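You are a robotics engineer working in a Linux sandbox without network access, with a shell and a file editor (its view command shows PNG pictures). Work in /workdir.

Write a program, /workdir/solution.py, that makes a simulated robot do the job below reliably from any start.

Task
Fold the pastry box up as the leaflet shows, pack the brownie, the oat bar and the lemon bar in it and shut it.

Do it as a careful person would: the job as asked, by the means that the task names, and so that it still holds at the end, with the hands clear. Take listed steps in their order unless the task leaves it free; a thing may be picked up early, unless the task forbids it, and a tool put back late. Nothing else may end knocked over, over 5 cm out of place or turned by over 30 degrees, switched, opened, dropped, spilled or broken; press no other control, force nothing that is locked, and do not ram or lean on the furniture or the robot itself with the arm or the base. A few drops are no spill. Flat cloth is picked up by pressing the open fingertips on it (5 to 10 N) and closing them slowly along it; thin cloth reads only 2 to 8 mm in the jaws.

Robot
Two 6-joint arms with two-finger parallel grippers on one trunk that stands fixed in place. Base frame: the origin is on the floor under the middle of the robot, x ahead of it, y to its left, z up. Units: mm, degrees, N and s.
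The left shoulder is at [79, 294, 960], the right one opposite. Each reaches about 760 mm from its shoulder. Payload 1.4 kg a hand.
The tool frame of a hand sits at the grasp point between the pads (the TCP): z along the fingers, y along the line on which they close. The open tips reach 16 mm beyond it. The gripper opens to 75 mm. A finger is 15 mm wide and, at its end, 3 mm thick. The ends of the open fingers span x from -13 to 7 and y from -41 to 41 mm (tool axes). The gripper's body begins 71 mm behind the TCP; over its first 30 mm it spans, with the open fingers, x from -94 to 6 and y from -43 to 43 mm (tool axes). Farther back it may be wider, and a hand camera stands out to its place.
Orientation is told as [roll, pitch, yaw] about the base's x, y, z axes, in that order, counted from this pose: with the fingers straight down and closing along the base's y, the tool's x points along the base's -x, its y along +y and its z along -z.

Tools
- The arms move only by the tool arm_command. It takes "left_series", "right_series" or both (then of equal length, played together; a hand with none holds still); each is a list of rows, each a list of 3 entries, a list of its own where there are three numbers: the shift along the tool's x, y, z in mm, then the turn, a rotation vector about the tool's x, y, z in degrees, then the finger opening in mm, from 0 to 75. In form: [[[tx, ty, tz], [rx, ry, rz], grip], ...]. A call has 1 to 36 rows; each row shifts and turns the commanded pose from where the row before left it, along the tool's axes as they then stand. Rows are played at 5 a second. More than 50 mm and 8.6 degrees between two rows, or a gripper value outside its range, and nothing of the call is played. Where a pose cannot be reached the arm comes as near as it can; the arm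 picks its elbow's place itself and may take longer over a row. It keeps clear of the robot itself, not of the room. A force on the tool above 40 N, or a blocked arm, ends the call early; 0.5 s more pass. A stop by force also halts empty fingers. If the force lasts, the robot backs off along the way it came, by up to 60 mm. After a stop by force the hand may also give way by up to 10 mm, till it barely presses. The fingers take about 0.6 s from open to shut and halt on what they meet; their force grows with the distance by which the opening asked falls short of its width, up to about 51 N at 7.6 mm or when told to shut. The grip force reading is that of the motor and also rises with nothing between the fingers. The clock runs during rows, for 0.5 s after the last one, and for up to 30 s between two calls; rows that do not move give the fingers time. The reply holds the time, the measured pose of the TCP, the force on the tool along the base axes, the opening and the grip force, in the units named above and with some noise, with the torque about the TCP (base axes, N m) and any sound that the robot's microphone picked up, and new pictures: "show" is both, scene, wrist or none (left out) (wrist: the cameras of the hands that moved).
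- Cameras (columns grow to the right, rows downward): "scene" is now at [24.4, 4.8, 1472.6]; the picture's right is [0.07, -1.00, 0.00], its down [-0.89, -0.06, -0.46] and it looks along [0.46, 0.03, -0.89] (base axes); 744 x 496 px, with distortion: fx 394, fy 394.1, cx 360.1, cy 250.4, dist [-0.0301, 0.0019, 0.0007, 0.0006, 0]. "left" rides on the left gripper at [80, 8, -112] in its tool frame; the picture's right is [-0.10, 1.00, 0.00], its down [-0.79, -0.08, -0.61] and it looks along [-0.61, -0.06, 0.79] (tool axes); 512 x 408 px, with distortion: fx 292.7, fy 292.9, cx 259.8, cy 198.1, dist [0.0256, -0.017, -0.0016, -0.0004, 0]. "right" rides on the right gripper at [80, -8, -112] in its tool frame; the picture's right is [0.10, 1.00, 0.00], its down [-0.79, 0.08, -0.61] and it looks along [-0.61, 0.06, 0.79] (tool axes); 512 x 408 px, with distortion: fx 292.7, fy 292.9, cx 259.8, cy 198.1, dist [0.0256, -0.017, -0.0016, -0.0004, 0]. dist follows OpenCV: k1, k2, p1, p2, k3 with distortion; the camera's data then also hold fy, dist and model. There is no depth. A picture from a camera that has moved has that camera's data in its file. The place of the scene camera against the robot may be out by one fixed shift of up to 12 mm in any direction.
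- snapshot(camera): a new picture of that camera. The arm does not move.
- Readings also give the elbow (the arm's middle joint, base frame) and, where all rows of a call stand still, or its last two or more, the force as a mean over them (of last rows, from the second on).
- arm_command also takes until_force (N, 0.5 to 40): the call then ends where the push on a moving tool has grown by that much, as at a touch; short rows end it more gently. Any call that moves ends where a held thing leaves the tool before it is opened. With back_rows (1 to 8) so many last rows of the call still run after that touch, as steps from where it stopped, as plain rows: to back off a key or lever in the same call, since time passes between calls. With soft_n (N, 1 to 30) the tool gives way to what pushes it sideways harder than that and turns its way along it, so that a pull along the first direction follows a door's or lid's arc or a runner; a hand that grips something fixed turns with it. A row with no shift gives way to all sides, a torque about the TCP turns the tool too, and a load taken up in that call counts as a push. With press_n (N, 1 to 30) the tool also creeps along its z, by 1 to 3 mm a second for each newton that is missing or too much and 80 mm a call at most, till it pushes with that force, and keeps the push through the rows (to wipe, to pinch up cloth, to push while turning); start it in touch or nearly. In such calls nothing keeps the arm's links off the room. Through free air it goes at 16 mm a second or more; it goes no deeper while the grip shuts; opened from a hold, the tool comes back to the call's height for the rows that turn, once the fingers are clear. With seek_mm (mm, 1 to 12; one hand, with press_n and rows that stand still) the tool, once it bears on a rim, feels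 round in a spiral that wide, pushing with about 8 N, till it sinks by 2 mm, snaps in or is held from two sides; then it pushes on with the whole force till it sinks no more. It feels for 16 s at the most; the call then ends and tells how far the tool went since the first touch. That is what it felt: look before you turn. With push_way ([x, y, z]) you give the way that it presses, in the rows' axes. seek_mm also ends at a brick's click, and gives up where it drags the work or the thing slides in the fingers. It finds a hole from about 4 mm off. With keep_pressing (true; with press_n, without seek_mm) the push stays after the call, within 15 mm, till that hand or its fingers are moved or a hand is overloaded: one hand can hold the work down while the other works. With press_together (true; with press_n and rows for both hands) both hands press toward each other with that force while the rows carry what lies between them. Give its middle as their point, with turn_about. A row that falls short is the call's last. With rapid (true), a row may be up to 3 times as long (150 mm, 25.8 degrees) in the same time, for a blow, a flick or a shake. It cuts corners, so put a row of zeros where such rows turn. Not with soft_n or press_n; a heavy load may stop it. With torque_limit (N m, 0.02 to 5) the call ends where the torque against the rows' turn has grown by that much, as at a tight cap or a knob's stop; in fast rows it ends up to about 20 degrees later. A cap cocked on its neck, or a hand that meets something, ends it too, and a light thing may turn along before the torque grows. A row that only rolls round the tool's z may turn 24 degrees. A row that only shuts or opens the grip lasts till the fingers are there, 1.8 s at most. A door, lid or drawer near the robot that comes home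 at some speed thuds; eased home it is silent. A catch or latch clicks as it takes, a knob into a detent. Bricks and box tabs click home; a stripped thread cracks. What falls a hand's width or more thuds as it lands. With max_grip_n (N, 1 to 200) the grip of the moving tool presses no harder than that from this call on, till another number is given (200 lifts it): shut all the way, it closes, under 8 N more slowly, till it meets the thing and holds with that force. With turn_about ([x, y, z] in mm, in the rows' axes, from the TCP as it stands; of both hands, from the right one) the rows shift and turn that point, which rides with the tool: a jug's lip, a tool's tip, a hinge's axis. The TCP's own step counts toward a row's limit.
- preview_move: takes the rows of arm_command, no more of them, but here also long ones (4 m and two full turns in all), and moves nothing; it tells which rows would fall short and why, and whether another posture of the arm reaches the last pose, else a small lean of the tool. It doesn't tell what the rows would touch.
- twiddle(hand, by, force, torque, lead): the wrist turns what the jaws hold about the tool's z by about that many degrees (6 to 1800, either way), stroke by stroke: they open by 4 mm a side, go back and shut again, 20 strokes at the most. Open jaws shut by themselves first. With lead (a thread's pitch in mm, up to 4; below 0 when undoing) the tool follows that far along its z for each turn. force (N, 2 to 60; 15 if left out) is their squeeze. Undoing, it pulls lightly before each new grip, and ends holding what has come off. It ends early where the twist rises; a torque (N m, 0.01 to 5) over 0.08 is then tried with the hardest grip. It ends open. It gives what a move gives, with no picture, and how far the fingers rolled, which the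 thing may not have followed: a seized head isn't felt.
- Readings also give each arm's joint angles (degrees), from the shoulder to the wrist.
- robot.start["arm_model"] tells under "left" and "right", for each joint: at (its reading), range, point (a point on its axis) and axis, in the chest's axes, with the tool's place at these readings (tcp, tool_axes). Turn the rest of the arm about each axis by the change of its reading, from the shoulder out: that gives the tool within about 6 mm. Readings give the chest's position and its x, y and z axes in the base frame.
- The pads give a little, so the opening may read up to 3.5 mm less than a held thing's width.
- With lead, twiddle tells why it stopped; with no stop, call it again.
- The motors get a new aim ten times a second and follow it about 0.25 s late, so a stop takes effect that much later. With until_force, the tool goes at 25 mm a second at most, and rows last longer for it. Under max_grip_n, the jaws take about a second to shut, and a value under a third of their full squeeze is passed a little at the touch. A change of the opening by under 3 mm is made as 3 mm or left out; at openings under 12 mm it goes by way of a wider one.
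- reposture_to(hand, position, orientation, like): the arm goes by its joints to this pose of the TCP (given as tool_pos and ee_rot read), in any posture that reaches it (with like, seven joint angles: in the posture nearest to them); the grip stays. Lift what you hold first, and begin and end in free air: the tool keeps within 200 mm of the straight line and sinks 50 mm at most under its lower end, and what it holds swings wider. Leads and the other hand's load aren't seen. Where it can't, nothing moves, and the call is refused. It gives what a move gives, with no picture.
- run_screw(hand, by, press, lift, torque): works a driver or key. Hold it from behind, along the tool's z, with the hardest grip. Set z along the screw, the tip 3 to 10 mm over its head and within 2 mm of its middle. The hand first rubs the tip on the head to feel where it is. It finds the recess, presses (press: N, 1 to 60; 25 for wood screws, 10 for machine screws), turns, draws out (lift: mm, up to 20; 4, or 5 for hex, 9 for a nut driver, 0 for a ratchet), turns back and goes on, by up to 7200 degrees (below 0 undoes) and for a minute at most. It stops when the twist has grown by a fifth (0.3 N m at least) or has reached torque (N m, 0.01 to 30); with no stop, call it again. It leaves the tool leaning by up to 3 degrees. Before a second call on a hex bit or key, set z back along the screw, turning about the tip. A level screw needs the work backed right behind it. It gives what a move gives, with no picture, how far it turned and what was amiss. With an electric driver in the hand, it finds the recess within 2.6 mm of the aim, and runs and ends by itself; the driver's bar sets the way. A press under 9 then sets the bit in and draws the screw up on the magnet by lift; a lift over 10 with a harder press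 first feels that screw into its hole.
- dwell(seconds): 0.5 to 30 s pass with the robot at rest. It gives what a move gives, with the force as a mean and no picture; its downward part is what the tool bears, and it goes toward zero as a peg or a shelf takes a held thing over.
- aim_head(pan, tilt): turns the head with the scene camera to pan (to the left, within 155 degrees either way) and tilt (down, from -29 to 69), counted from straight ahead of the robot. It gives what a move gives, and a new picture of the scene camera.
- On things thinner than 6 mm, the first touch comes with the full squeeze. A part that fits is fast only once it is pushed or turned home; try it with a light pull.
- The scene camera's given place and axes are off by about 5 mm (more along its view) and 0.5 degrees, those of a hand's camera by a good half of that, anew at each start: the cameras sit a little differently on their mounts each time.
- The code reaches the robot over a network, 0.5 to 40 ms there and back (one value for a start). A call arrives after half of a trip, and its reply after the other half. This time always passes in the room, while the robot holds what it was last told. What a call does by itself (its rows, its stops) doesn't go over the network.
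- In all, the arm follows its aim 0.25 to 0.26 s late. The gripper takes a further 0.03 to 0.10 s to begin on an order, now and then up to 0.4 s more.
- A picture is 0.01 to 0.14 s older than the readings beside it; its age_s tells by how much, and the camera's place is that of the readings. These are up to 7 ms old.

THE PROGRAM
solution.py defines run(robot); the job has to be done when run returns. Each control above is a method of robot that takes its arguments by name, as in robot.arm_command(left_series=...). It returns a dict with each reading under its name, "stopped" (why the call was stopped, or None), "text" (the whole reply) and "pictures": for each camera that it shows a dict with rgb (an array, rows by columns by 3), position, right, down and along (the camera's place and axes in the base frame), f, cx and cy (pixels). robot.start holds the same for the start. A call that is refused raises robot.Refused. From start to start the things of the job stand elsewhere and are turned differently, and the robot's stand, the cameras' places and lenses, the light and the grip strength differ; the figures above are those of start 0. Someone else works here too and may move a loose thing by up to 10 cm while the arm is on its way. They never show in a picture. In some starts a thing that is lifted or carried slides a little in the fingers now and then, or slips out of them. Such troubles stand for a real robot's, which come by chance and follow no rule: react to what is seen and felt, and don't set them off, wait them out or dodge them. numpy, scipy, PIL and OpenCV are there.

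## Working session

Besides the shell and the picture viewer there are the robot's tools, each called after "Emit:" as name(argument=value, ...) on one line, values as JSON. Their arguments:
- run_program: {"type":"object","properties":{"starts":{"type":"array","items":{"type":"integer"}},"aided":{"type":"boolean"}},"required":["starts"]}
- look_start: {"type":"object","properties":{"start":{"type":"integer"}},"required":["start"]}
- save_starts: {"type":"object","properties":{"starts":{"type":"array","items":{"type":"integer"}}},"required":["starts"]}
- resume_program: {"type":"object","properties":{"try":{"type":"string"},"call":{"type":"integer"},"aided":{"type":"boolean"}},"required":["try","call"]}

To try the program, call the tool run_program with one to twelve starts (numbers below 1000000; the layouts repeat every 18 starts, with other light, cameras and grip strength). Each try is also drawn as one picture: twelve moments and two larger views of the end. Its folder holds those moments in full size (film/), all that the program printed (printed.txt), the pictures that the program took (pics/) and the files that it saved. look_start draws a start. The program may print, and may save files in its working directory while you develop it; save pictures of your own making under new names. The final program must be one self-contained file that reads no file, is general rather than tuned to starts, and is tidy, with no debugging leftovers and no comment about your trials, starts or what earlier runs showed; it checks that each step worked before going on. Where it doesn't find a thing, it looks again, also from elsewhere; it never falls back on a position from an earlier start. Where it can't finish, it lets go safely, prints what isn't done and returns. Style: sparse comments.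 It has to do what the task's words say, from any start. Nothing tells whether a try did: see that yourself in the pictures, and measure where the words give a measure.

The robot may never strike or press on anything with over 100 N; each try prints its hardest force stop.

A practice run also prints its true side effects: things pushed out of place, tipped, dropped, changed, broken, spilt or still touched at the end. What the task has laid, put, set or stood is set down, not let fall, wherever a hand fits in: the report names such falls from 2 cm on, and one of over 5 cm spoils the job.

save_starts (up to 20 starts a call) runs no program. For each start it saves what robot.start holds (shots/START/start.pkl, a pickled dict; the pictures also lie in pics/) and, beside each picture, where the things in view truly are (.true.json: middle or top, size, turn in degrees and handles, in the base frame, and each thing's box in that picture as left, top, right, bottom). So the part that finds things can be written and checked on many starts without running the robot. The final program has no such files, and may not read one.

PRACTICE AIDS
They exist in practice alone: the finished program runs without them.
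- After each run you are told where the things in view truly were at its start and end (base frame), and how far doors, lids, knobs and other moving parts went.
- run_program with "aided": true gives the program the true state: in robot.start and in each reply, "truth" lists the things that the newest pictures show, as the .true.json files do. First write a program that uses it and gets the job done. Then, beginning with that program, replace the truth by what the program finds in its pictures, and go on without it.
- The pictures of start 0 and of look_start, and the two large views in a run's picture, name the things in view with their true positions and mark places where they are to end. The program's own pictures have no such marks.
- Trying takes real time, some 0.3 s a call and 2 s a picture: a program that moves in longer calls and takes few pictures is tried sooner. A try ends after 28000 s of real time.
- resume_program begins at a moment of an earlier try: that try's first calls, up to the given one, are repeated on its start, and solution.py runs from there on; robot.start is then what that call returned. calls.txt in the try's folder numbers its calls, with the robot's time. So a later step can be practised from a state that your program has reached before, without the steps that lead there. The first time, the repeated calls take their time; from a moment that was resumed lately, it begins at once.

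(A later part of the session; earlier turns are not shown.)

```bash
cd /workdir && ls && wc -l src/*.py && cat solution.py && cat dev.py
```

```text
__pycache__
bak
build.py
ck
core.py
cs.py
cv.py
dev.py
dry
dry.sh
e1.py
e2.py
ed.py
fake.py
layouts.pkl
lg.py
log.pkl
mklay.py
mont.py
off.py
old
ov.py
pic.py
pics
pq.sh
pr.sh
rakes.pkl
runs
shots
sl.py
solution.py
src
start0
t1.py
t2.py
t3.py
t4.py
t5.py
t6.py
t7.py
t8.py
t9.py
v
why.py
   179 src/a_math.py
   116 src/b_arm.py
   204 src/c_box.py
    83 src/d_view.py
   273 src/e_find.py
   376 src/f_rig.py
   309 src/g_survey.py
   284 src/h_cakes.py
   341 src/i_plan.py
   292 src/j_tray.py
   255 src/k_lid.py
    94 src/l_run.py
  2806 total
import sys; sys.path.insert(0,'/workdir')
from dev import *
def run(robot): go(robot,None,4)
# development wrapper: call counter, truth, checkpoints
import sys,pickle,os,time
sys.path.insert(0,'/workdir')
import core
from core import *
np.set_printoptions(precision=1,suppress=True,linewidth=200)
class Counted:
    def __init__(s,robot,n=0): s.r=robot; s.n=n; s.start=robot.start; s.Refused=robot.Refused; s.truth={}; s.fresh=[]; s.job=None; s.log=open('log.pkl','wb'); s.take(robot.start)
    def take(s,r):
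        for t in r.get('truth') or []: s.truth[t['name'].replace('pastry box ','')]=t
        if r.get('truth'): s.fresh=[t['name'].replace('pastry box ','') for t in r['truth']]
    def __getattr__(s,k):
        f=getattr(s.r,k)
        def g(**a):
            s.n+=1
            try: r=f(**a)
            except s.Refused as e: print('  [%d] REFUSED'%s.n,k,e); s.n-=1; raise
            s.take(r)
            J=s.job; pickle.dump((s.n,k,a,{x:v for x,v in r.items() if x not in ('pictures','text','truth')},J and {x:h.command for x,h in J.hands.items()}),s.log); s.log.flush()
            for k2 in r:
                if not k2.startswith(('left','right','chest','head pan','time','text','pictures','truth','stop','taken')) or (k2=='stopped' and r[k2]): print('  [%d]'%s.n,k2,str(r[k2]).replace('the commanded pose is now the measured one','').replace('stopped in ','')[:110])
            for l in r['text'].split('\n'):
                if l.split(':')[0] not in r and 'joints allow' not in l and l.strip(): print('  [%d] TEXT'%s.n,l[:200])
            return r
        return g
def fmt(w):
    if isinstance(w,np.ndarray) and w.shape==(4,4): return '(%.1f %.1f %.0f y%.1f)'%(*origin(w)-(0,0,740),yaw_of(w))
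    if isinstance(w,dict): return '{'+' '.join(f'{k}={fmt(v)}' for k,v in w.items())+'}'
    return '%.1f'%w if isinstance(w,(float,np.floating)) else str(w)
SHORT={'front':'front wall','top':'wall top','inner':'inner wall','back':'back wall','lid':'lid','flap':'lid flap'}
for a,b in (('near','left'),('far','right')): SHORT.update({a+' side':b+' side',a+' front ear':b+' front ear',a+' back ear':b+' back ear',a+' wing':b+' lid wing'})
def tangles(r,fresh=False): return {k:r.truth[v]['now'] for k,v in SHORT.items() if v in r.truth and 'now' in r.truth[v] and (not fresh or v in r.fresh)}
def tbox(r):
    t=r.truth.get('pastry box'); return None if t is None else on_table(*t['centre'][:2],t['yaw'])
def pack_view(v):
    d={k:x for k,x in v.__dict__.items() if k not in ('rgb','colour','red','warm','tint')}; d['png']=cv2.imencode('.png',v.rgb)[1]; return d
def unpack_view(d):
    v=View(dict(rgb=cv2.imdecode(d['png'],1),right=X,down=Y,along=Z,position=(0,0,0),f=1,cx=0,cy=0)); v.__dict__.update(d); return v
def note(s,*w):
    r=s.robot
    if w[0]=='observe':
        _,box,ang,agree,expected,views=w; tb=tbox(r); ta=tangles(r)
        pickle.dump(dict(views=[pack_view(v) for v in views],before=s.box,angles=dict(s.angles),box=box,found=ang,tbox=tb,tangles=ta,fresh=tangles(r,True)),open('obs_%04d.pkl'%r.n,'wb'))
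        w=('observe',box,'%d/%d'%(agree,expected),*['%s %.0f>%.0f (%.0f)'%(k,s.angles.get(k,0),v,ta.get(k,np.nan)) for k,v in ang.items()])
        if tb is not None: w+=('err',np.r_[origin(box)[:2]-origin(tb)[:2],wrap(yaw_of(box)-yaw_of(tb))])
    if w[0]=='close':
        pickle.dump(dict(view=pack_view(w[-1]),name=w[1],near=s.cakes[w[1]],found=w[2],truth=r.truth.get(w[1])),open('close_%04d.pkl'%r.n,'wb')); w=w[:-1]
    if w[0]=='still': pickle.dump(dict(view=pack_view(w[-1]),name=w[1],near=s.cakes[w[1]]),open('still_%04d.pkl'%r.n,'wb')); w=w[:-1]
    if w[0] in ('close','cake') and w[1] in r.truth: t=r.truth[w[1]]; w+=('true',np.array(t['centre'][:2]),t['yaw'])
    if w[0]=='sure' and w[1]<1.5 and w[3]>0.8*w[4]: return
    if w[0]=='calibrated': w=w[:-1]
    print('[%d]'%r.n,*map(fmt,w),flush=True)
core.Surveyor.note=note
def save(name,J):
    r,rd=J.robot,J.reading; J.robot=None; J.reading={k:v for k,v in rd.items() if k!='pictures'}
    pickle.dump((r.n,J.__dict__,r.truth),open(name+'.pkl','wb')); J.robot,J.reading=r,rd; print('CHECKPOINT',name,'call',r.n)
def load(path,robot,cls=None):
    n,d,truth=pickle.load(open(f'/workdir/runs/{path}.pkl','rb')); cls=cls or getattr(core,'Job',Surveyor); J=cls.__new__(cls); J.__dict__.update(d); J.robot=Counted(robot,n); J.robot.truth={**truth,**J.robot.truth}; J.robot.job=J; return J
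def quiet(J): J.robot.aim_head(pan=150,tilt=-25)
def begin(robot,cls=None):
    J=(cls or getattr(core,'Job',Planner))(Counted(robot)); J.robot.job=J; return J
def calls(path):
    f=open('/workdir/runs/'+path+'/log.pkl','rb'); out=[]
    while True:
        try: out.append(pickle.load(f))
        except EOFError: return out
_settle=Rig.settle
def settle(s,side):
    c=s.hands[side].command; d,a=apart(c,read_pose(s.reading,side))
    if d>6 or a>2:
        q=joints_for(side,c); S=arm_spheres(side,q,s.opening(side)); g=CHEST.distance(S[:-3])-RADII[:-3]
        print('  [%d] HELD'%s.robot.n,side,'%.1f %.1f'%(d,a),'q',q,'dq',np.delete(s.reading[side+'_joint angles'],2)-q,'tip',apply(c,TIP),'chest',g.argmin(),g.min().round(),'F',s.reading[side+'_ft_force'])
    _settle(s,side)
Rig.settle=settle
_adv=core.Job.advance
def advance(s):
    if hasattr(s.robot,'truth'):
        r,rd=s.robot,s.reading; s.robot=None; s.reading={k:v for k,v in rd.items() if k!='pictures'}; d=dict(s.__dict__); d['last_view']=pack_view(s.last_view)
        d['hands']={k:copy.copy(h) for k,h in s.hands.items()}
        for h in d['hands'].values(): h.tips=[]
        pickle.dump((r.n,d,r.truth),open('ck%04d.pkl'%r.n,'wb')); s.robot,s.reading=r,rd
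        ta=tangles(r); bad={k:'%.0f/%.0f'%(s.angles.get(k,0),v) for k,v in ta.items() if abs(s.angles.get(k,0)-v)>9}
        if bad: print('  off:',bad)
    return _adv(s)
core.Job.advance=advance
def resume(path,robot):
    J=load(path,robot)
    if isinstance(J.last_view,dict): J.last_view=unpack_view(J.last_view)
    return J
def go(robot,path=None,stop=4):
    J=resume(path,robot) if path else begin(robot)
    if path: J.survey=lambda:None
    count=[0]
    def note2(*w):
        note(J,*w)
        if w[0]=='TROUBLE':
            count[0]+=1
            if count[0]>=stop: raise SystemError('enough')
    core.Surveyor.note=lambda s,*w:note2(*w)
    if path:
        del J.survey; core.Surveyor.survey=lambda s:None
    try: J.work(); print('ALL DONE')
    except (Failed,SystemError) as e: print('GAVE UP',e)
    except Exception:
        import traceback; print('CRASH',traceback.format_exc()[-900:])
    print('final',{k:round(v) for k,v in tangles(J.robot).items()}); quiet(J)

def spy(J,*names):
    J.robot.snapshot(camera='scene'); t=tangles(J.robot); return ' '.join('%s=%.0f'%(k,t.get(k,np.nan)) for k in names)
def trace(J,side,*names):
    """prints the truth after every move"""
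    play=Rig.play
    def p(s,*a,**k):
        try: play(s,*a,**k)
        finally:
            T=inv(s.box)@s.pose(side); print('   [%d]'%s.robot.n,spy(s,*names),'tip',apply(T,TIP),'o %.1f g %.1f'%(s.opening(side),s.squeeze(side)),np.round(s.reading[side+'_ft_force']))
    Rig.play=p
def one(robot,path):
    J=resume(path,robot); return J
def to_file(): sys.stdout=open('full.txt','w',buffering=1)
_go=go
def go(*a): to_file(); _go(*a)
```

```bash
cd /workdir && cat src/h_cakes.py
```

```text
# ---------------------------------------------------------------- moving the cakes

def grasps(name, rough):
    """Poses of a hand that holds a cake, in the cake's frame, and their costs.

    Pitch adds to the reach; rough grasps add more by taking the cake at its near end, askew or lengthwise.
    """
    length, width, _ = CAKES[name]
    yaws = range(0, 360, 90 if length == width else 180)
    yaw, pitch = combinations(yaws, (0, 12, 24, 33, 41)).T
    poses, cost = turn(Z, yaw) @ tip_at(vec(0.35 * pitch - 11, 0, 4.5), 0, pitch, point=TOE), pitch / 8
    if not rough:
        return poses, cost
    yaw, pitch, skew = combinations(yaws, (33, 44, 50, 55), np.linspace(-1, 1, 5) * (18 if length == width else 28)).T
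    s, c = sind(abs(skew)), cosd(skew)
    x = np.interp(pitch, (44, 55), (18, 10)) + (width * s - length * c) / 2
    y = np.sign(skew) * (width / c + 2 * x * s / c - length * s - width * c) / 4
    more = turn(Z, yaw - skew) @ tip_at(vec(x, y, np.interp(pitch, (50, 55), (5, 9))), 0, pitch, point=TOE)
    poses, cost = join(poses, more), np.r_[cost, 12 + pitch / 8 + abs(skew) / 3]
    if width < length < 72:
        yaw, pitch = combinations((90, 270), (44, 50, 55)).T
        more = turn(Z, yaw) @ tip_at(vec(np.interp(pitch, (44, 55), (20, 13)) - width / 2, 0, np.interp(pitch, (50, 55), (5, 9))), 0, pitch, point=TOE)
        poses, cost = join(poses, more), np.r_[cost, 17 + pitch / 8]
    return poses, cost


def squared(grip):
    """A grasp once the jaws have turned the cake square between them."""
    T = turn(Z, -wrap(yaw_of(grip), 90)) @ grip
    return T @ move(0, -(origin(T) * T[..., :3, 1]).sum(-1), 0)


def span(name, grip):
    return abs(squared(grip)[..., :3, 1]) @ CAKES[name]


def way_in(name, grip, rows=(4, 3, 3, 3)):
    """A path to a grasp: from above, or along the table where the cake hardly fits between the jaws."""
    above, low, behind = through([(35, 35, 24), (13, 4, 24), (4, 0, 18), (1, 0, 7), (0, 0, 0)], rows)
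    along = low[:, None] * Z + behind[:, None] * unit(grip[..., None, :3, 0] * (1, 1, 0))
    return frame(np.where(span(name, grip)[..., None, None] > 65, along, above[:, None] * Z)) @ grip[..., None, :, :]


def cake_points(name, T):
    return apply(T, combinations((-0.5, -0.17, 0.17, 0.5), (-0.5, 0, 0.5), (0.3, 1)) * CAKES[name])


def slots(name):
    """Places for a cake in the tray, clear of the lid's wings and flap, and their costs: corners are best."""
    x, y, yaw = combinations(np.linspace(-1, 1, 13), np.linspace(-1, 1, 13), (0, 90, 180, 270)).T
    play = (76, 74) - np.where(yaw[:, None] % 180 == 0, CAKES[name][:2], CAKES[name][1::-1]) / 2
    return move(x * play[:, 0], 6 + y * play[:, 1], CARD) @ turn(Z, yaw), ((1 - abs(vec(x, y))) * play).sum(1) / 3


def sweeps(side, name, cake):
    """Strokes with the flat of the shut fingers, where the cake goes once it lies flush with them, and their costs."""
    options = combinations((1, -1), range(-10, 46, 11), (15, 25, 35), (0, 15, 30, 45), (35, 50, 65, 90, 120))
    way, swivel, beyond, bend, length = options.T[..., None]
    yaw = heading(side, origin(cake)) + way * (swivel + bend * np.linspace(0, 1, 16))
    along, ahead = vec(cosd(yaw), sind(yaw), 0), vec(-way * sind(yaw), way * cosd(yaw), 0)
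    turned = yaw - yaw[:, :1] + wrap(yaw[:, :1] - yaw_of(cake), 90)
    R = turn(Z, yaw_of(cake) + turned)
    corners = cake_points(name, cake) - origin(cake)
    first = corners[(ahead[:, 0] @ corners.T).argmin(1), None]
    start = origin(cake) + beyond[..., None] * along[:, :1] + ((first * ahead[:, :1]).sum(-1, keepdims=True) - 9) * ahead[:, :1]
    steps = (cosd(22) * ahead - sind(22) * along) * length[..., None] / 15
    tips = start + np.cumsum(steps, 1) - steps[:, :1]
    centres = tips - (beyond[..., None] - 4) * along + abs(ahead[:, :1] @ R[:, 0, :3, :3]) @ CAKES[name][:, None] / 2 * ahead
    # Only the fingers' last 30 mm are low enough to push, and a cake turns by about a degree for each millimetre.
    doubt = (abs(beyond - (first * along[:, :1]).sum(-1) - 16) - 14).clip(0) + (abs(turned[:, -1:]) - 1.1 * (length - 9)).clip(0)
    return frame(tips + 6 * Z) @ attitude(yaw, 65) @ turn(Z, 90 * way) @ frame(-TOE), frame(centres) @ R, (length / 8 + doubt)[:, 0]


def footprint(P):
    """Points taken down onto the table and thinned out."""
    return np.unique((P.reshape(-1, 3) * (1, 1, 0) / 10).round(), axis=0) * 10 + TABLE * Z


class Carrier(Surveyor):
    """Moves cakes out of the way and into the box."""

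    def cake_room(self, name, T):
        """How far a cake at T keeps from the standing card and the other cakes."""
        card = surface(self.angles, 16)
        points = [apply(self.box, card[card[:, 2] > 8]), [(0, 0, 0)]]
        points += [cake_points(other, pose) for other, pose in self.all_cakes().items() if other != name]
        return cake_block(name, T).distance(np.vstack(points)).min(-1)

    def grasp_margins(self, side, name, T, grips, spare=75):
        """For each place of a cake and each grasp, how much room the hand has with its jaws so much wider than the cake."""
        poses = T[:, None, None] @ way_in(name, grips, 1)[:, (0, 1, 4), :]
        if T[0, 2, 3] > TABLE + 1:
            poses = up(vec(30, 12, 0)) @ poses
        opening = np.minimum(span(name, grips) + spare, 75)[:, None]
        return np.minimum(self.margin(side, poses, opening, self.box, self.angles, [name]).min(-1), 15)

    def best_move(self, name, targets, cost):
        """The hand and the grasp for taking a cake to one of the targets, and that target."""
        parking = len(targets) and targets[0, 2, 3] < TABLE + 1
        grips, effort = grasps(name, rough=parking)
        effort = effort + self.whim(len(effort))
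        room = np.minimum(1.5 * self.cake_room(name, targets) - 6, 15)
        best = np.argsort(cost - 1.5 * room + 1000 * (room <= 0))[:min(1200, (room > 0).sum())]
        targets, cost, room = targets[best], cost[best], room[best]
        moves = []
        for side in SIDE:
            pick = self.grasp_margins(side, name, self.cakes[name][None], grips)[0]
            for i in np.argsort(effort - pick + 1000 * (pick <= 0))[:min(8, (pick > 0).sum(), len(targets))]:
                margin = np.minimum(self.grasp_margins(side, name, targets, squared(grips[i:i + 1]), 12)[:, 0], room)
                score = np.where(margin > 5 * parking, 1.5 * margin + pick[i] - cost - effort[i], -np.inf)
                moves.append((score.max(), side, grips[i], targets[score.argmax()]))
        best = max(moves, key=lambda found: found[0], default=[-np.inf])
        return best[1:] if np.isfinite(best[0]) else None

    def free_places(self, name, reserved):
        """Other places on the table for a cake, and their distances from the box and from the reserved points."""
        u, v, yaw = combinations(range(-480, 500, 24), range(55, 420, 24), range(0, 180, 30)).T
        T, now = self.table @ move(u, v, 0) @ turn(Z, yaw), self.cakes[name]
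        other = (norm(origin(T) - origin(now)) > 25) | (abs(wrap(yaw_of(T) - yaw_of(now), 90)) > 20)
        T = T[other & (norm(origin(T) - (150, 0, TABLE)) < 620) & (self.room_gap(origin(T)[:, None] + 20 * Z, 0) > 50)]
        taken = footprint(np.vstack([reserved, apply(self.box, surface(self.angles))]))
        gap = np.concatenate([cake_block(name, part).distance(taken).min(-1) for part in np.array_split(T, 10)])
        T, gap = T[gap > 26], gap[gap > 26]
        return join(T, T @ turn(Z, 180)), np.tile(gap, 2)

    def park(self, name, reserved=np.zeros((0, 3)), onward=None):
        """Sets a cake down clear of the reserved points, where it is easy to take up and on to one of the onward places.

        A cake that can't be taken has its way cleared or is raked instead. Tells whether any of this could be done.
        """
        T, gap = self.free_places(name, reserved)
        grips, effort = (a[1::2] for a in grasps(name, False))
        handy = []
        for side in SIDE:
            margins = self.grasp_margins(side, name, T[:len(T) // 2], grips)
            if onward is not None:
                margins = np.minimum(margins, self.grasp_margins(side, name, onward, grips, 12).max(0, initial=-60))
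            handy.append((margins - effort).max(1))
        cost = norm(origin(T) - origin(self.cakes[name])) / 25 - np.minimum(gap, 110 if len(reserved) else 50) / 4
        cost -= np.tile(np.max(handy, 0).clip(-60), 2) * (0.5 if onward is None else 2)
        if self.carry(name, T, cost):
            return True
        centre, order = origin(self.cakes[name]), self.nearest_first()
        for fan in (0, 45):
            bearing, swivel, distance = combinations([heading(side, centre) for side in SIDE], np.linspace(-fan, fan, 11), range(60, 250, 20)).T
            lanes = centre - vec(distance * cosd(bearing + swivel), distance * sind(bearing + swivel), 0)
            for other in order[:order.index(name)]:
                if cake_block(other, self.cakes[other]).distance(lanes).min() < 18:
                    return self.park(other, np.vstack([reserved, lanes]))
            if self.rake(name):
                return True
        return False

    def far_off(self, name):
        grips = self.cakes[name] @ grasps(name, False)[0]
        return max(self.margin(side, grips, 75, touch=[name]).max() for side in SIDE) < -15

    def nearest_first(self):
        return sorted(self.cakes, key=lambda name: norm(origin(self.cakes[name])[:2]))

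    def pack(self, name):
        """Packs a cake or brings it nearer to that; tells whether it could."""
        places, cost = slots(name)
        places = self.box @ places
        if not self.carry(name, places, cost):
            return self.park(name, onward=places[self.cake_room(name, places) > 4])
        self.packed[name] = inv(self.box) @ self.cakes.pop(name)
        self.observe()
        return True

    def table_shade(self, view, centre):
        ring = centre + lattice(range(-120, 121, 8), range(-120, 121, 8))
        shades = shade_at(view, ring[view.sees(ring)])
        shades = shades[shades[:, 0] > np.median(shades[:, 0]) - 0.7]
        return np.median(shades[shades[:, 1] <= np.percentile(shades[:, 1], 35)], 0)

    def come_to(self, side, name, T, opening):
        """Takes a hand to T and finds the cake anew with its camera."""
        self.stand_aside(OTHER[side], avoid=self.hands[side].spheres(T, opening))
        self.fly(side, T, opening)
        view, before = self.look(side), self.cakes[name]
        cake, shown, seen = self.trace(view, name, self.table_shade(view, origin(before)), before, (8, 8, 30))
        self.note('close', name, cake, origin(cake) - origin(before), shown, seen, view)
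        if seen > 0.25:
            self.cakes[name] = cake
            if shown < 0.4 * seen:
                self.lose(name)
                raise Moved(f'the {name} has been moved')

    def strokes(self, name, cake):
        """The strokes that can be made at a cake there, best first: score, hand, path and where the cake goes."""
        grips, effort = grasps(name, True)
        card, found = apply(self.box, surface(self.angles, 16)), []

        def room(cakes):
            gaps = self.cake_room(name, cakes), cake_block(name, cakes).distance(card).min(-1)
            return np.min([*gaps, self.room_gap(origin(cakes)[..., None, :] + 20 * Z, 40), self.inland(origin(cakes)) - 45], 0)

        for side in SIDE:
            paths, cakes, cost = sweeps(side, name, cake)
            poses = join(up(30) @ paths[:, :1], paths[:, ::3], up(35) @ back_off(paths[:, -1:], 22))
            margin = self.margin(side, poses, 0, self.box, self.angles, [name]).min(1).clip(None, 10)
            for i in np.flatnonzero((margin > 1) & (cost < 30)):
                if room(cakes[i, 5::5]).min() > min(10, room(cake) - 4):
                    then = max((self.grasp_margins(hand, name, cakes[i, -1:], grips) - effort / 2).max() for hand in SIDE)
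                    found.append((margin[i] + then - cost[i], side, paths[i], cakes[i, -1]))
        return sorted(found, key=lambda stroke: -stroke[0])

    def rake(self, name):
        """Sweeps a cake that no hand can take to a better place; tells whether there was a way to."""
        strokes = self.strokes(name, self.cakes[name])[:10]
        if not strokes:
            return False
        scores = [stroke[0] for stroke in strokes]
        if scores[0] < -5:  # it takes a second stroke
            scores = [max([then[0] for then in self.strokes(name, cake)] + [score - 20]) for score, _, _, cake in strokes]
        score, side, path, cake = strokes[np.argmax(scores - self.whim(len(scores)))]
        self.note('rake', name, side, self.cakes[name], cake, score)
        before = origin(self.cakes[name])
        self.come_to(side, name, up(30) @ path[0], 0)
        shift = origin(self.cakes[name]) - before
        if norm(shift) < 14:
            path, self.busy[side] = frame(shift) @ path, None
            self.go(side, join(up(vec(20, 12, 6, 2)) @ path[0], path, path[-1]))
            self.cakes[name] = cake
            self.go(side, up(vec(0, 2, 10, 20, 35)) @ path[-1] @ move(vec(-4, -8, -10, -10, -10), 0, vec(0, -2, -8, -14, -22)))
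            del self.busy[side]
            self.lose(name)
            self.seek_cakes()
        return True

    def carry(self, name, targets, cost):
        """Takes a cake to the best of the targets; tells whether it could reach one."""
        for _ in range(4):
            found = self.best_move(name, targets, cost)
            if found is None:
                return False
            side, grip, target = found
            planned = self.cakes[name] @ grip
            self.note('carry', name, side, self.cakes[name], target, apply(grip, TOE), np.degrees(np.arccos(-grip[2, 2])))
            self.stand_aside(OTHER[side], avoid=self.hands[side].spheres(line(planned, up(60) @ target @ grip, 60, 30), 75))
            self.come_to(side, name, self.cakes[name] @ way_in(name, grip)[0], 75)
            T = self.cakes[name] @ grip
            if max(apart(T, planned)) < 12 and self.grasp_margins(side, name, self.cakes[name][None], grip[None]).min() > -3:
                break
        else:
            raise Failed(f'cannot get hold of the {name}')
        self.busy[side] = None
        self.go(side, self.cakes[name] @ way_in(name, grip))
        # A hard bar stops the jaws; a soft cake hardly does, and would be dented if they shut any farther.
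        for force in (3, 4) if name == 'oat bar' else (6, 7):
            self.go(side, T, [span(name, grip) - 0.12 * CAKES[name][1]] * 12, max_grip_n=force)
            self.note('gripped', self.opening(side), self.squeeze(side))
            if self.squeeze(side) > 2:
                break
        self.load = side, name, squared(grip)
        if not self.holds_cake():
            raise Failed(f'missed the {name}')
        self.go(side, up(vec(3, 8, 14, 18)) @ T, carrying=True)
        self.set_down(target)
        return True

    def set_down(self, target):
        side, name, grip = self.load
        lift = 70 if target[2, 3] > TABLE + 1 else 18
        self.fly(side, up(lift) @ target @ grip)
        self.go(side, up(np.r_[np.arange(lift, 8, -8), 5, 2, 0, -1, -1]) @ target @ grip, carrying=True)
        self.note('lowered', self.opening(side))
        if not self.holds_cake():
            raise Slipped(f'lost the {name}')
        self.set_grip(side, self.opening(side) + 14, 4)
        self.cakes[name], self.load = target, None
        self.go(side, up(np.linspace(4, max(lift, 35), 6)) @ target @ grip)
        del self.busy[side]

    def holds_cake(self):
        return self.squeeze(self.load[0]) > 1.1

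    def load_margin(self, T):
        """How much room the carried cake has with the hand at T."""
        _, name, grip = self.load
        cake = T @ inv(grip)
        P = cake_points(name, cake)
        return 2 * np.min([self.cake_room(name, cake), self.room_gap(P, 0), CHEST.distance(P).min(-1), P[..., 2].min(-1) - TABLE - 11], 0)
```

```bash
cd /workdir && cat src/l_run.py src/i_plan.py
```

```text
# ---------------------------------------------------------------- the job

class Job(Planner):
    placed = False

    def advance(self):
        """Does the next thing; tells whether there was any."""
        steps = remaining(self.angles)
        if not steps:
            return False
        if self.missing():
            self.seek_cakes()
        if any(self.park(name) for name in self.nearest_first() if self.far_off(name)):
            return True
        least, self.placed = 1 if self.placed else 4, False
        step = next((s for s in (remaining(self.angles, shift)[0] for shift in range(4)) if self.can(s, least)), None)
        if step is None:
            self.place_for(steps)
            self.placed = True
        elif not isinstance(step, Close) or not self.cakes:
            self.perform(step)
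        elif not any(self.pack(name) for name in self.nearest_first()):
            self.place_for(steps, list(self.cakes))
        return True

    def unload(self):
        """Puts a cake that is still in the hand back, or else down where it is."""
        side, name, grip = self.load
        self.wait(1)
        if self.holds_cake():
            with contextlib.suppress(Failed):
                return self.set_down(self.cakes[name])
        if self.holds_cake():
            height = origin(self.pose(side) @ inv(grip))[2] - TABLE
            with contextlib.suppress(Failed):
                self.go(side, up(-np.linspace(0, height, 20)) @ self.pose(side), until_force=8)
        self.load, self.cakes[name] = None, self.pose(side) @ inv(grip)
        self.lose(name)

    def let_go(self):
        """Sets down what the hands hold and draws them out, the working hand before its helper."""
        if self.load:
            self.unload()
        for side, way in reversed(list(self.busy.items())):
            with contextlib.suppress(Failed):
                if way is None:
                    self.go(side, self.pose(side))
                else:
                    i = np.argmin(sum(apart(way, self.pose(side))))
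                    self.go(side, join(line(self.hands[side].aim, way[i], 6, 3), way[i // 2:i + 1][::-1]))
            with contextlib.suppress(Failed):
                self.set_grip(side, max(self.opening(side) + 16, 36) if self.opening(side) > 0.8 else 0, 4, max_grip_n=200)
                self.withdraw(side, 55)
        self.busy = {}
        self.angles = {**self.angles, 'tilt': 0}

    def recover(self):
        self.let_go()
        step, fixed = self.doing, WALLS if locked(self.angles) else ()
        if step:
            self.observe({name: 12 for name in step.touch if name not in fixed}, guesses=step.guesses)
            step.review(self.angles)
        else:
            self.observe()
        self.doing = None

    def work(self):
        self.survey()
        troubles, upset = 0, False
        for _ in range(90):
            try:
                if upset:
                    self.recover()
                upset = False
                if not self.advance():
                    return
                self.setbacks = 0
            except Failed as trouble:
                self.note('TROUBLE', trouble)
                troubles, self.setbacks, upset = troubles + 1, self.setbacks + 1, True
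                if troubles > 12:
                    raise
        raise Failed('it takes too many attempts')


def run(robot):
    job = Job(robot)
    try:
        job.work()
    except (Failed, robot.Refused) as trouble:
        with contextlib.suppress(robot.Refused):
            job.let_go()
        undone = [step.name for step in remaining(job.angles)] + [name for name in CAKES if name not in job.packed]
        print(f'Gave up, as {trouble}. Not folded or packed:', ', '.join(undone))
# ---------------------------------------------------------------- choosing how and where to work

def jaws(inner, lean, opening, flip, skew=0):
    """In a crease's frame: a hand across it with the inner fingertip at inner, leaning in over the base."""
    return frame(inner) @ turn(X, lean) @ move(0, opening / 2, 0) @ attitude(90 + 90 * flip) @ turn(Y, skew) @ frame(-TIP)


def inner_tip(opening, flip):
    return TIP + vec(0, flip * (opening / 2 + 1.5), 0)


def by_faces(x, y, way, flip, skew=0):
    """In a panel's frame: a hand that holds it by its faces, the fingers pointing that way."""
    return move(x, y, 0) @ turn(Z, way) @ turn(Y, 90) @ turn(Z, 90 * flip) @ turn(Y, skew) @ frame(-TIP)


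def ramp(force, rows, more=0):
    return np.minimum(np.arange(1, rows + more + 1) / rows, 1)[:, None] * force


FRONT = turn(Z, 180)
SLANTS = np.array([(0, 0), (0, 50), (0, -50), (15, 0), (15, 45), (15, -45), (30, 0), (42, 0)], float)


def finger_on(side, P, slant):
    """Shut fingers with their toe on P; slant holds their pitch and how far the hand is swung off the arm's line."""
    return tip_at(P, heading(side, P) + slant[..., 1], slant[..., 0], point=TOE)


class Step:
    """Something that one hand does to the box, while a helper may hold it.

    Each option has a cost and a few telling poses in the box frame; shape gives the box's angles at these.
    Doing it gives the angles that have to be looked at afterwards; guesses are other ways in which it may have come out.
    """
    helper, bearing, guesses = None, vec(0, 0, 0), ()

    def sketch(self, options, cost, poses, openings, shape, touch):
        self.options, self.cost, self.poses, self.openings = options, np.ravel(cost), poses, np.array(openings, float)
        self.shape, self.touch = shape, touch

    def review(self, angles):
        """Whether the angles that were seen afterwards will do; marks what was in the way as not yet folded."""
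        return True

    def swept(self):
        """Points that the raised card passes through."""
        size = self.poses.shape[:2]
        P = np.vstack([surface({name: np.broadcast_to(angle, size)[i, k] for name, angle in self.shape.items()}, 36)
                       for i in (0, -1) for k in range(size[1])])
        return np.unique(P[P[:, 2] > 15].round(), axis=0)


class Finger:
    """A helper that holds the box down with a fingertip on one of the spots."""
    opening, touch = 0, ()

    def __init__(self, angles, x, y):
        self.shape, self.spots = dict(angles), bare(angles, lattice(x, y, CARD))
        self.cost = (norm(self.spots - self.spots[0])[:, None] / 40 + SLANTS[:, 0] / 15).ravel()

    def poses(self, side, boxes):
        return back_off(finger_on(side, apply(boxes, self.spots)[:, :, None], SLANTS).reshape(len(boxes), -1, 1, 4, 4), (25, 0))

    def take(self, job, side, option):
        job.press(side, self.poses(side, job.box[None])[0, option, 1], 18)
        job.follow()

    def leave(self, job, side):
        job.go(side, up(vec(2, 8)) @ job.pose(side))
        job.withdraw(side, 22)


class WallGrip:
    """A helper that holds the locked tray by its front wall."""
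    opening, touch = 16, ('front', 'top', 'inner', 'near front ear', 'far front ear')
    options = combinations((0, 35, -35), (1, -1), (0, 15, -15, 30, -30))
    cost = abs(options[:, 0]) / 15 + abs(options[:, 2]) / 6

    def __init__(self, shape):
        along, flip, skew = self.options.T
        self.shape, self.grips = shape, FRONT @ jaws(vec(along, 88.7, 28), 0, 9.5, flip, skew)

    def poses(self, side, boxes):
        return boxes[:, None, None] @ tipped(self.shape.get('tilt', 0)) @ self.grips[:, None]

    def take(self, job, side, option):
        T = job.box @ self.grips[option]
        job.approach(side, T, 30, 45)
        job.go(side, T, [0] * 4, max_grip_n=200)
        job.busy[side] = join(T)
        job.note('wall', job.opening(side))
        if not 6 < job.opening(side) < 13:
            raise Failed('missed the front wall')

    def leave(self, job, side):
        job.set_grip(side, 26)
        job.withdraw(side, 45)
        job.angles = {**job.angles, 'grips': job.angles['grips'] + 1}


class Planner(Carrier):
    """Picks hands, options and the box's place for the steps, and moves the box there."""
    doing = None

    def rate(self, step, boxes, breadth=1):
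        """For each place of the box: the margin of the best choice, its cost, hand and option, and the helper's option."""
        each, choices, places = np.arange(len(boxes)), [], boxes[:, None, None]
        P = apply(boxes, step.swept)
        room = np.min([CHEST.distance(P).min(-1) - 4, self.room_gap(P, 0) - 8, self.inland(apply(boxes, step.bearing)) - 15], 0)
        for side, costs in zip(SIDE, step.cost + self.whim((2, len(step.cost)))):
            margins = self.margin(side, places @ step.poses, step.openings, places, step.shape, step.touch).min(-1)
            margins = np.minimum(margins, room.clip(None, ROOMY)[:, None])
            for option in np.argsort(costs - margins - 50 * (margins > 0))[:, :breadth if step.helper else 1].T:
                margin, cost, hold = margins[each, option], costs[option], np.zeros(len(boxes), int)
                live = margin > 0
                if step.helper and live.any():
                    busy = self.hands[side].spheres(boxes[live, None] @ step.poses[option[live]], step.openings)
                    gap, hold[live] = self.rate_helper(OTHER[side], step.helper, boxes[live], busy)
                    margin[live], cost[live] = np.minimum(margin[live], gap), cost[live] + step.helper.cost[hold[live]]
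                choices.append((margin, cost, np.full(len(boxes), side), option, hold))
        best = np.argmax([margin - cost + 50 * (margin > 0) for margin, cost, *_ in choices], 0)
        return [np.array(column)[best, each] for column in zip(*choices)]

    def rate_helper(self, side, helper, boxes, busy):
        """For each box, the margin of the helper's best option while the other arm takes up the busy spheres, and that option."""
        T = helper.poses(side, boxes)
        margin = self.margin(side, T, helper.opening, boxes[:, None, None], helper.shape, helper.touch).min(-1)
        i, j = np.nonzero(margin > 0)
        S = self.hands[side].spheres(T[i, j], helper.opening)
        for k in range(busy.shape[1]):
            margin[i, j] = np.minimum(margin[i, j], arm_gap(S[:, min(k, S.shape[1] - 1)], busy[i, k]) - ARMS_APART)
        best = (np.minimum(margin, ROOMY) - helper.cost - self.whim(len(helper.cost)) + 50 * (margin > 0)).argmax(1)
        return margin[np.arange(len(boxes)), best], best

    def can(self, step, least=1):
        return self.rate(step, self.box[None], 3)[0][0] > least

    def box_margin(self, boxes):
        """How well the box keeps on the table and clear of the other things."""
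        P = apply(boxes, surface(self.angles))
        inland = self.inland(apply(boxes, vec(0, (0, 80), 0))).min(-1)
        return np.min([self.room_gap(P, 0) - 8, self.cake_gap(P, 0) - 10, CHEST.distance(P).min(-1) - 12, inland - 35], 0)

    @contextlib.contextmanager
    def without_cakes(self):
        cakes, self.cakes = self.cakes, {}
        try:
            yield cakes
        finally:
            self.cakes = cakes

    def best_place(self, steps, shun):
        """The place for the box that suits the first step and as many of the next as may be, far from the cakes to shun."""
        rng = np.random.default_rng(1 + self.setbacks)
        boxes = join(self.box, on_table(*rng.uniform((230, -200, -25), (560, 260, 85), (6000, 3)).T))
        with self.without_cakes() as cakes:
            least = np.minimum(self.box_margin(boxes) + 8, ROOMY)
            P = apply(boxes, surface(self.angles, 60))
            liking = rng.uniform(0, 4, len(boxes)) + 6 * (np.arange(len(boxes)) == 0)
            liking -= sum(3 * (cake_block(name, T).distance(P).min(-1) < 30) for name, T in cakes.items())
            liking += sum(norm(origin(boxes) - origin(cakes[name])) / 5 for name in shun) - 99 * bool(shun) * (np.arange(len(boxes)) == 0)
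            passed = 0
            for step in steps:
                order = np.argsort(-least - liking)[:(least > (8 if passed else 2)).sum()]
                margins = np.zeros(0)
                while len(margins) < len(order) and (margins > 15).sum() < (40 if step.helper else 300):
                    margins = np.r_[margins, self.rate(step, boxes[order[len(margins):len(margins) + 60]])[0]]
                if not (margins > (8 if passed else 3)).any():
                    break
                order, passed = order[:len(margins)], passed + 1
                boxes, least, liking = boxes[order], np.minimum(least[order], margins), liking[order]
        self.note('place', passed, len(steps), least.max(), (least > 8).sum(), boxes[(least + liking).argmax()])
        if not passed:
            raise Failed(f'found no place to fold the {steps[0].name}')
        return boxes[(least + liking).argmax()]

    def box_way(self, goal):
        """Poses for the box on its way to the goal, 5 mm apart."""
        def travel(d):
            return norm(d * (1, 1, 4))

        start = vec(*origin(self.box)[:2], yaw_of(self.box))
        end = vec(*origin(goal)[:2], start[2] + wrap(yaw_of(goal) - start[2]))
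        way, margins = self.find_way(start, end, lambda x: self.box_margin(on_table(*np.moveaxis(x, -1, 0))), travel, vec(30, 30, 10))
        return join(self.box, on_table(*self.paced(way, margins, travel, 5).T))

    def elbow_room(self, step, box):
        """Points that the arms come low over when they do a step with the box there."""
        with self.without_cakes():
            _, _, (side,), (option,), (hold,) = self.rate(step, box[None], 3)
        S = self.hands[side].spheres(box @ step.poses[option], step.openings)
        if step.helper:
            S = np.vstack([S, self.hands[OTHER[side]].spheres(step.helper.poses(OTHER[side], box[None])[0, hold], step.helper.opening)])
        rims = S[..., None, :] + RADII[:, None, None] * vec((1, -1, 0, 0), (0, 0, 1, -1), 0)
        return footprint(rims[S[..., 2] - RADII < TABLE + 40])

    def clear_way(self, goal, reserved, cramped):
        """Parks the cakes that lie on the box's way and, if it is cramped, at the reserved points."""
        def in_way(name):
            block = cake_block(name, self.cakes[name])
            gaps = block.distance(way * (1, 1, 0) + TABLE * Z).min(-1)
            return gaps[0] < 18 or gaps.min() < min(14, gaps[-1] - 3) or cramped and block.distance(reserved).min(initial=99) < 15

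        with self.without_cakes():
            way = apply(self.box_way(goal)[::-4], surface(self.angles, 36))
        for _ in range(8):
            name = next(filter(in_way, self.nearest_first()), None)
            if name is None:
                return
            if not self.park(name, np.vstack([reserved, footprint(way)])):
                raise Failed(f'cannot reach the {name}')

    def slide(self, goal):
        """Drags the blank toward the goal with a fingertip of each hand, as far as they reach."""
        boxes = self.box_way(goal)[:45]
        flat = bare(self.angles, lattice((-125, -60, 0, 60, 125), (-190, -125, -60, 0, 60, 125, 190, 250, 310), CARD))
        while len(boxes) > 1:
            rows = np.linspace(0, len(boxes) - 1, 6)
            keys, lagging = boxes[rows.astype(int)], boxes[(0.7 * rows).astype(int)]  # the fingertips slip a little
            picks = []
            for side in SIDE:
                T = finger_on(side, np.swapaxes(apply(keys, flat), 0, 1)[:, None], SLANTS[:, None])
                margin = np.min([self.margin(side, T, 0, at, self.angles) for at in (keys, lagging)] + [self.inland(apply(T, TOE)) - 10], 0)
                margin = margin.min(-1).clip(None, 15) - SLANTS[:, 0] / 12
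                spot = np.flatnonzero(margin.max(1) > 2)
                slant = margin[spot].argmax(1)
                picks.append((flat[spot], SLANTS[slant], margin[spot, slant], self.hands[side].spheres(T[spot, slant], 0)))
            (a, _, room_a, arm_a), (b, _, room_b, arm_b) = picks
            if len(a) and len(b):
                room = np.minimum(np.minimum(room_a[:, None], room_b), arm_gap(arm_a[:, None], arm_b).min(-1) - ARMS_APART)
                score = room + np.minimum(norm(a[:, None] - b), 300) / 20 - 100 * (room < 2) + self.whim(room.shape)
                if score.max() > 0:
                    break
            boxes = boxes[:len(boxes) * 2 // 3]
        else:
            raise Failed('found no hold to slide the box by')
        paths = {}
        for side, (spots, slants, _, _), i in zip(SIDE, picks, np.unravel_index(score.argmax(), score.shape)):
            paths[side] = finger_on(side, apply(boxes, spots[i]), slants[i])
        self.note('slide', len(boxes), boxes[-1], room.flat[score.argmax()])
        for side in SIDE:
            self.stand_aside(side, avoid=self.hands[OTHER[side]].spheres(paths[OTHER[side]][:1], 0))
        for side in SIDE:
            self.press(side, paths[side][0], 13)
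        self.make_sure('right')
        self.box = boxes[-1]
        self.rub(paths)
        for side in SIDE:
            self.withdraw(side, 30)
        self.observe({name: 4 for name in SIDES if self.angles.get(name, 0) > 60})

    def rub(self, paths):
        """Takes pressing fingertips along their paths, pushing on as hard as it takes for them to keep up."""
        ways = {side: unit(np.gradient(apply(path, TOE), axis=0) + 1e-9) for side, path in paths.items()}
        push, last = dict.fromkeys(SIDE, 6.0), len(paths['left']) - 1
        for rows in np.array_split(np.arange(last + 1), last // 6 + 1) + [[last] * 3] * 4:
            for side in SIDE:
                borne = self.reading[side + '_ft_force'][2]
                paths[side] = up(0.15 * (borne - np.clip(borne, 11, 19))) @ paths[side]
            self.play({side: self.hands[side].leaning(paths[side][rows], push[side] * ways[side][rows] - 13 * Z, TOE) for side in SIDE})
            lags = {side: (apply(paths[side][rows[-1]], TOE) - apply(self.pose(side), TOE)) @ ways[side][rows[-1]] for side in SIDE}
            push = {side: np.clip(push[side] + 0.22 * lags[side], 0, 14) for side in SIDE}
            if rows[-1] == last and max(lags.values()) < 2.5:
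                break
        self.note('rubbed', push, lags)
        self.play({side: join(self.hands[side].leaning(path[-1], -4 * Z, TOE), up(vec(0, 6)) @ path[-1]) for side, path in paths.items()})

    def drag(self, goal):
        """Drags the locked tray toward the goal by its front wall, as far as one hand reaches."""
        boxes, grip, best = self.box_way(goal), WallGrip(self.angles), []
        for side in SIDE:
            margin = self.margin(side, grip.poses(side, boxes)[:, :, 0], 16, boxes[:, None], self.angles, grip.touch)
            least = np.minimum.accumulate(margin)
            count = (least > 3).sum(0)
            score = 5 * count + np.minimum(least[count - 1, np.arange(len(count))], 15) - grip.cost
            best.append((score.max(), side, score.argmax(), count[score.argmax()]))
        _, side, option, count = max(best)
        if count < 2:
            raise Failed('found no hold to drag the box by')
        path = boxes[:count] @ grip.grips[option]
        self.note('drag', side, count, len(boxes), boxes[count - 1])
        self.stand_aside(OTHER[side], avoid=self.hands[side].spheres(path[::4], 16))
        grip.take(self, side, option)
        self.box, self.busy[side] = boxes[count - 1], None
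        self.go(side, join(path, path[-1]))
        grip.leave(self, side)
        self.observe()

    def approach(self, side, T, opening, distance=30, check=True):
        """Flies a hand to a place behind T, makes sure that the box is still there, and goes in along the fingers."""
        self.fly(side, back_off(T, distance), opening)
        if check:
            self.make_sure(side)
        self.busy[side] = None
        self.go(side, back_off(T, [d for d in (70, 55, 42, 30, 20, 13, 8, 4, 1.5, 0) if d < distance]))

    def press(self, side, T, force):
        self.approach(side, T, 0, 25, check=False)
        self.go(side, T, force=ramp(-force * Z, 5, 1), point=TOE)
        if apply(self.pose(side), TOE)[2] > apply(T, TOE)[2] + 7:
            raise Failed('the fingertip met something on its way down')

    def place_for(self, steps, shun=()):
        """Moves the box until the first step can be done, and as many of the next as may be."""
        goal = self.best_place(steps, shun)
        for _ in range(5):
            distance, angle = apart(self.box, goal)
            there = distance < 20 and angle < 6
            if there and self.calibrated_at is not None and max(apart(self.box, self.calibrated_at) * vec(1, 3)) > 80:
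                self.calibrated_at = None
                with contextlib.suppress(Failed):
                    self.calibrate(5, 0)
            if there and self.can(steps[0]):
                return
            with self.without_cakes():
                cramped = there and self.can(steps[0])
            goal = self.box if cramped else goal
            self.clear_way(goal, self.elbow_room(steps[0], goal), cramped)
            if not cramped:
                (self.drag if locked(self.angles) else self.slide)(goal)
        raise Failed('could not move the box into reach')

    def perform(self, step):
        (margin,), _, (side,), (option,), (hold,) = self.rate(step, self.box[None], 3)
        self.note(type(step).__name__, step.name, side, step.options[option], margin)
        other, self.doing = OTHER[side], step
        if step.helper:
            self.stand_aside(side, avoid=self.hands[other].spheres(step.helper.poses(other, self.box[None])[0, hold], 0))
            step.helper.take(self, other, hold)
        else:
            self.stand_aside(other, avoid=self.hands[side].spheres(self.box @ step.poses[option], step.openings))
        loose = step.do(self, side, *step.options[option])
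        views = [self.look(side)]
        if other in self.busy:
            step.helper.leave(self, other)
        self.observe(loose, views, step.guesses)
        self.doing = None
        if not step.review(self.angles):
            raise Failed(f'the {step.name} did not stay')
```

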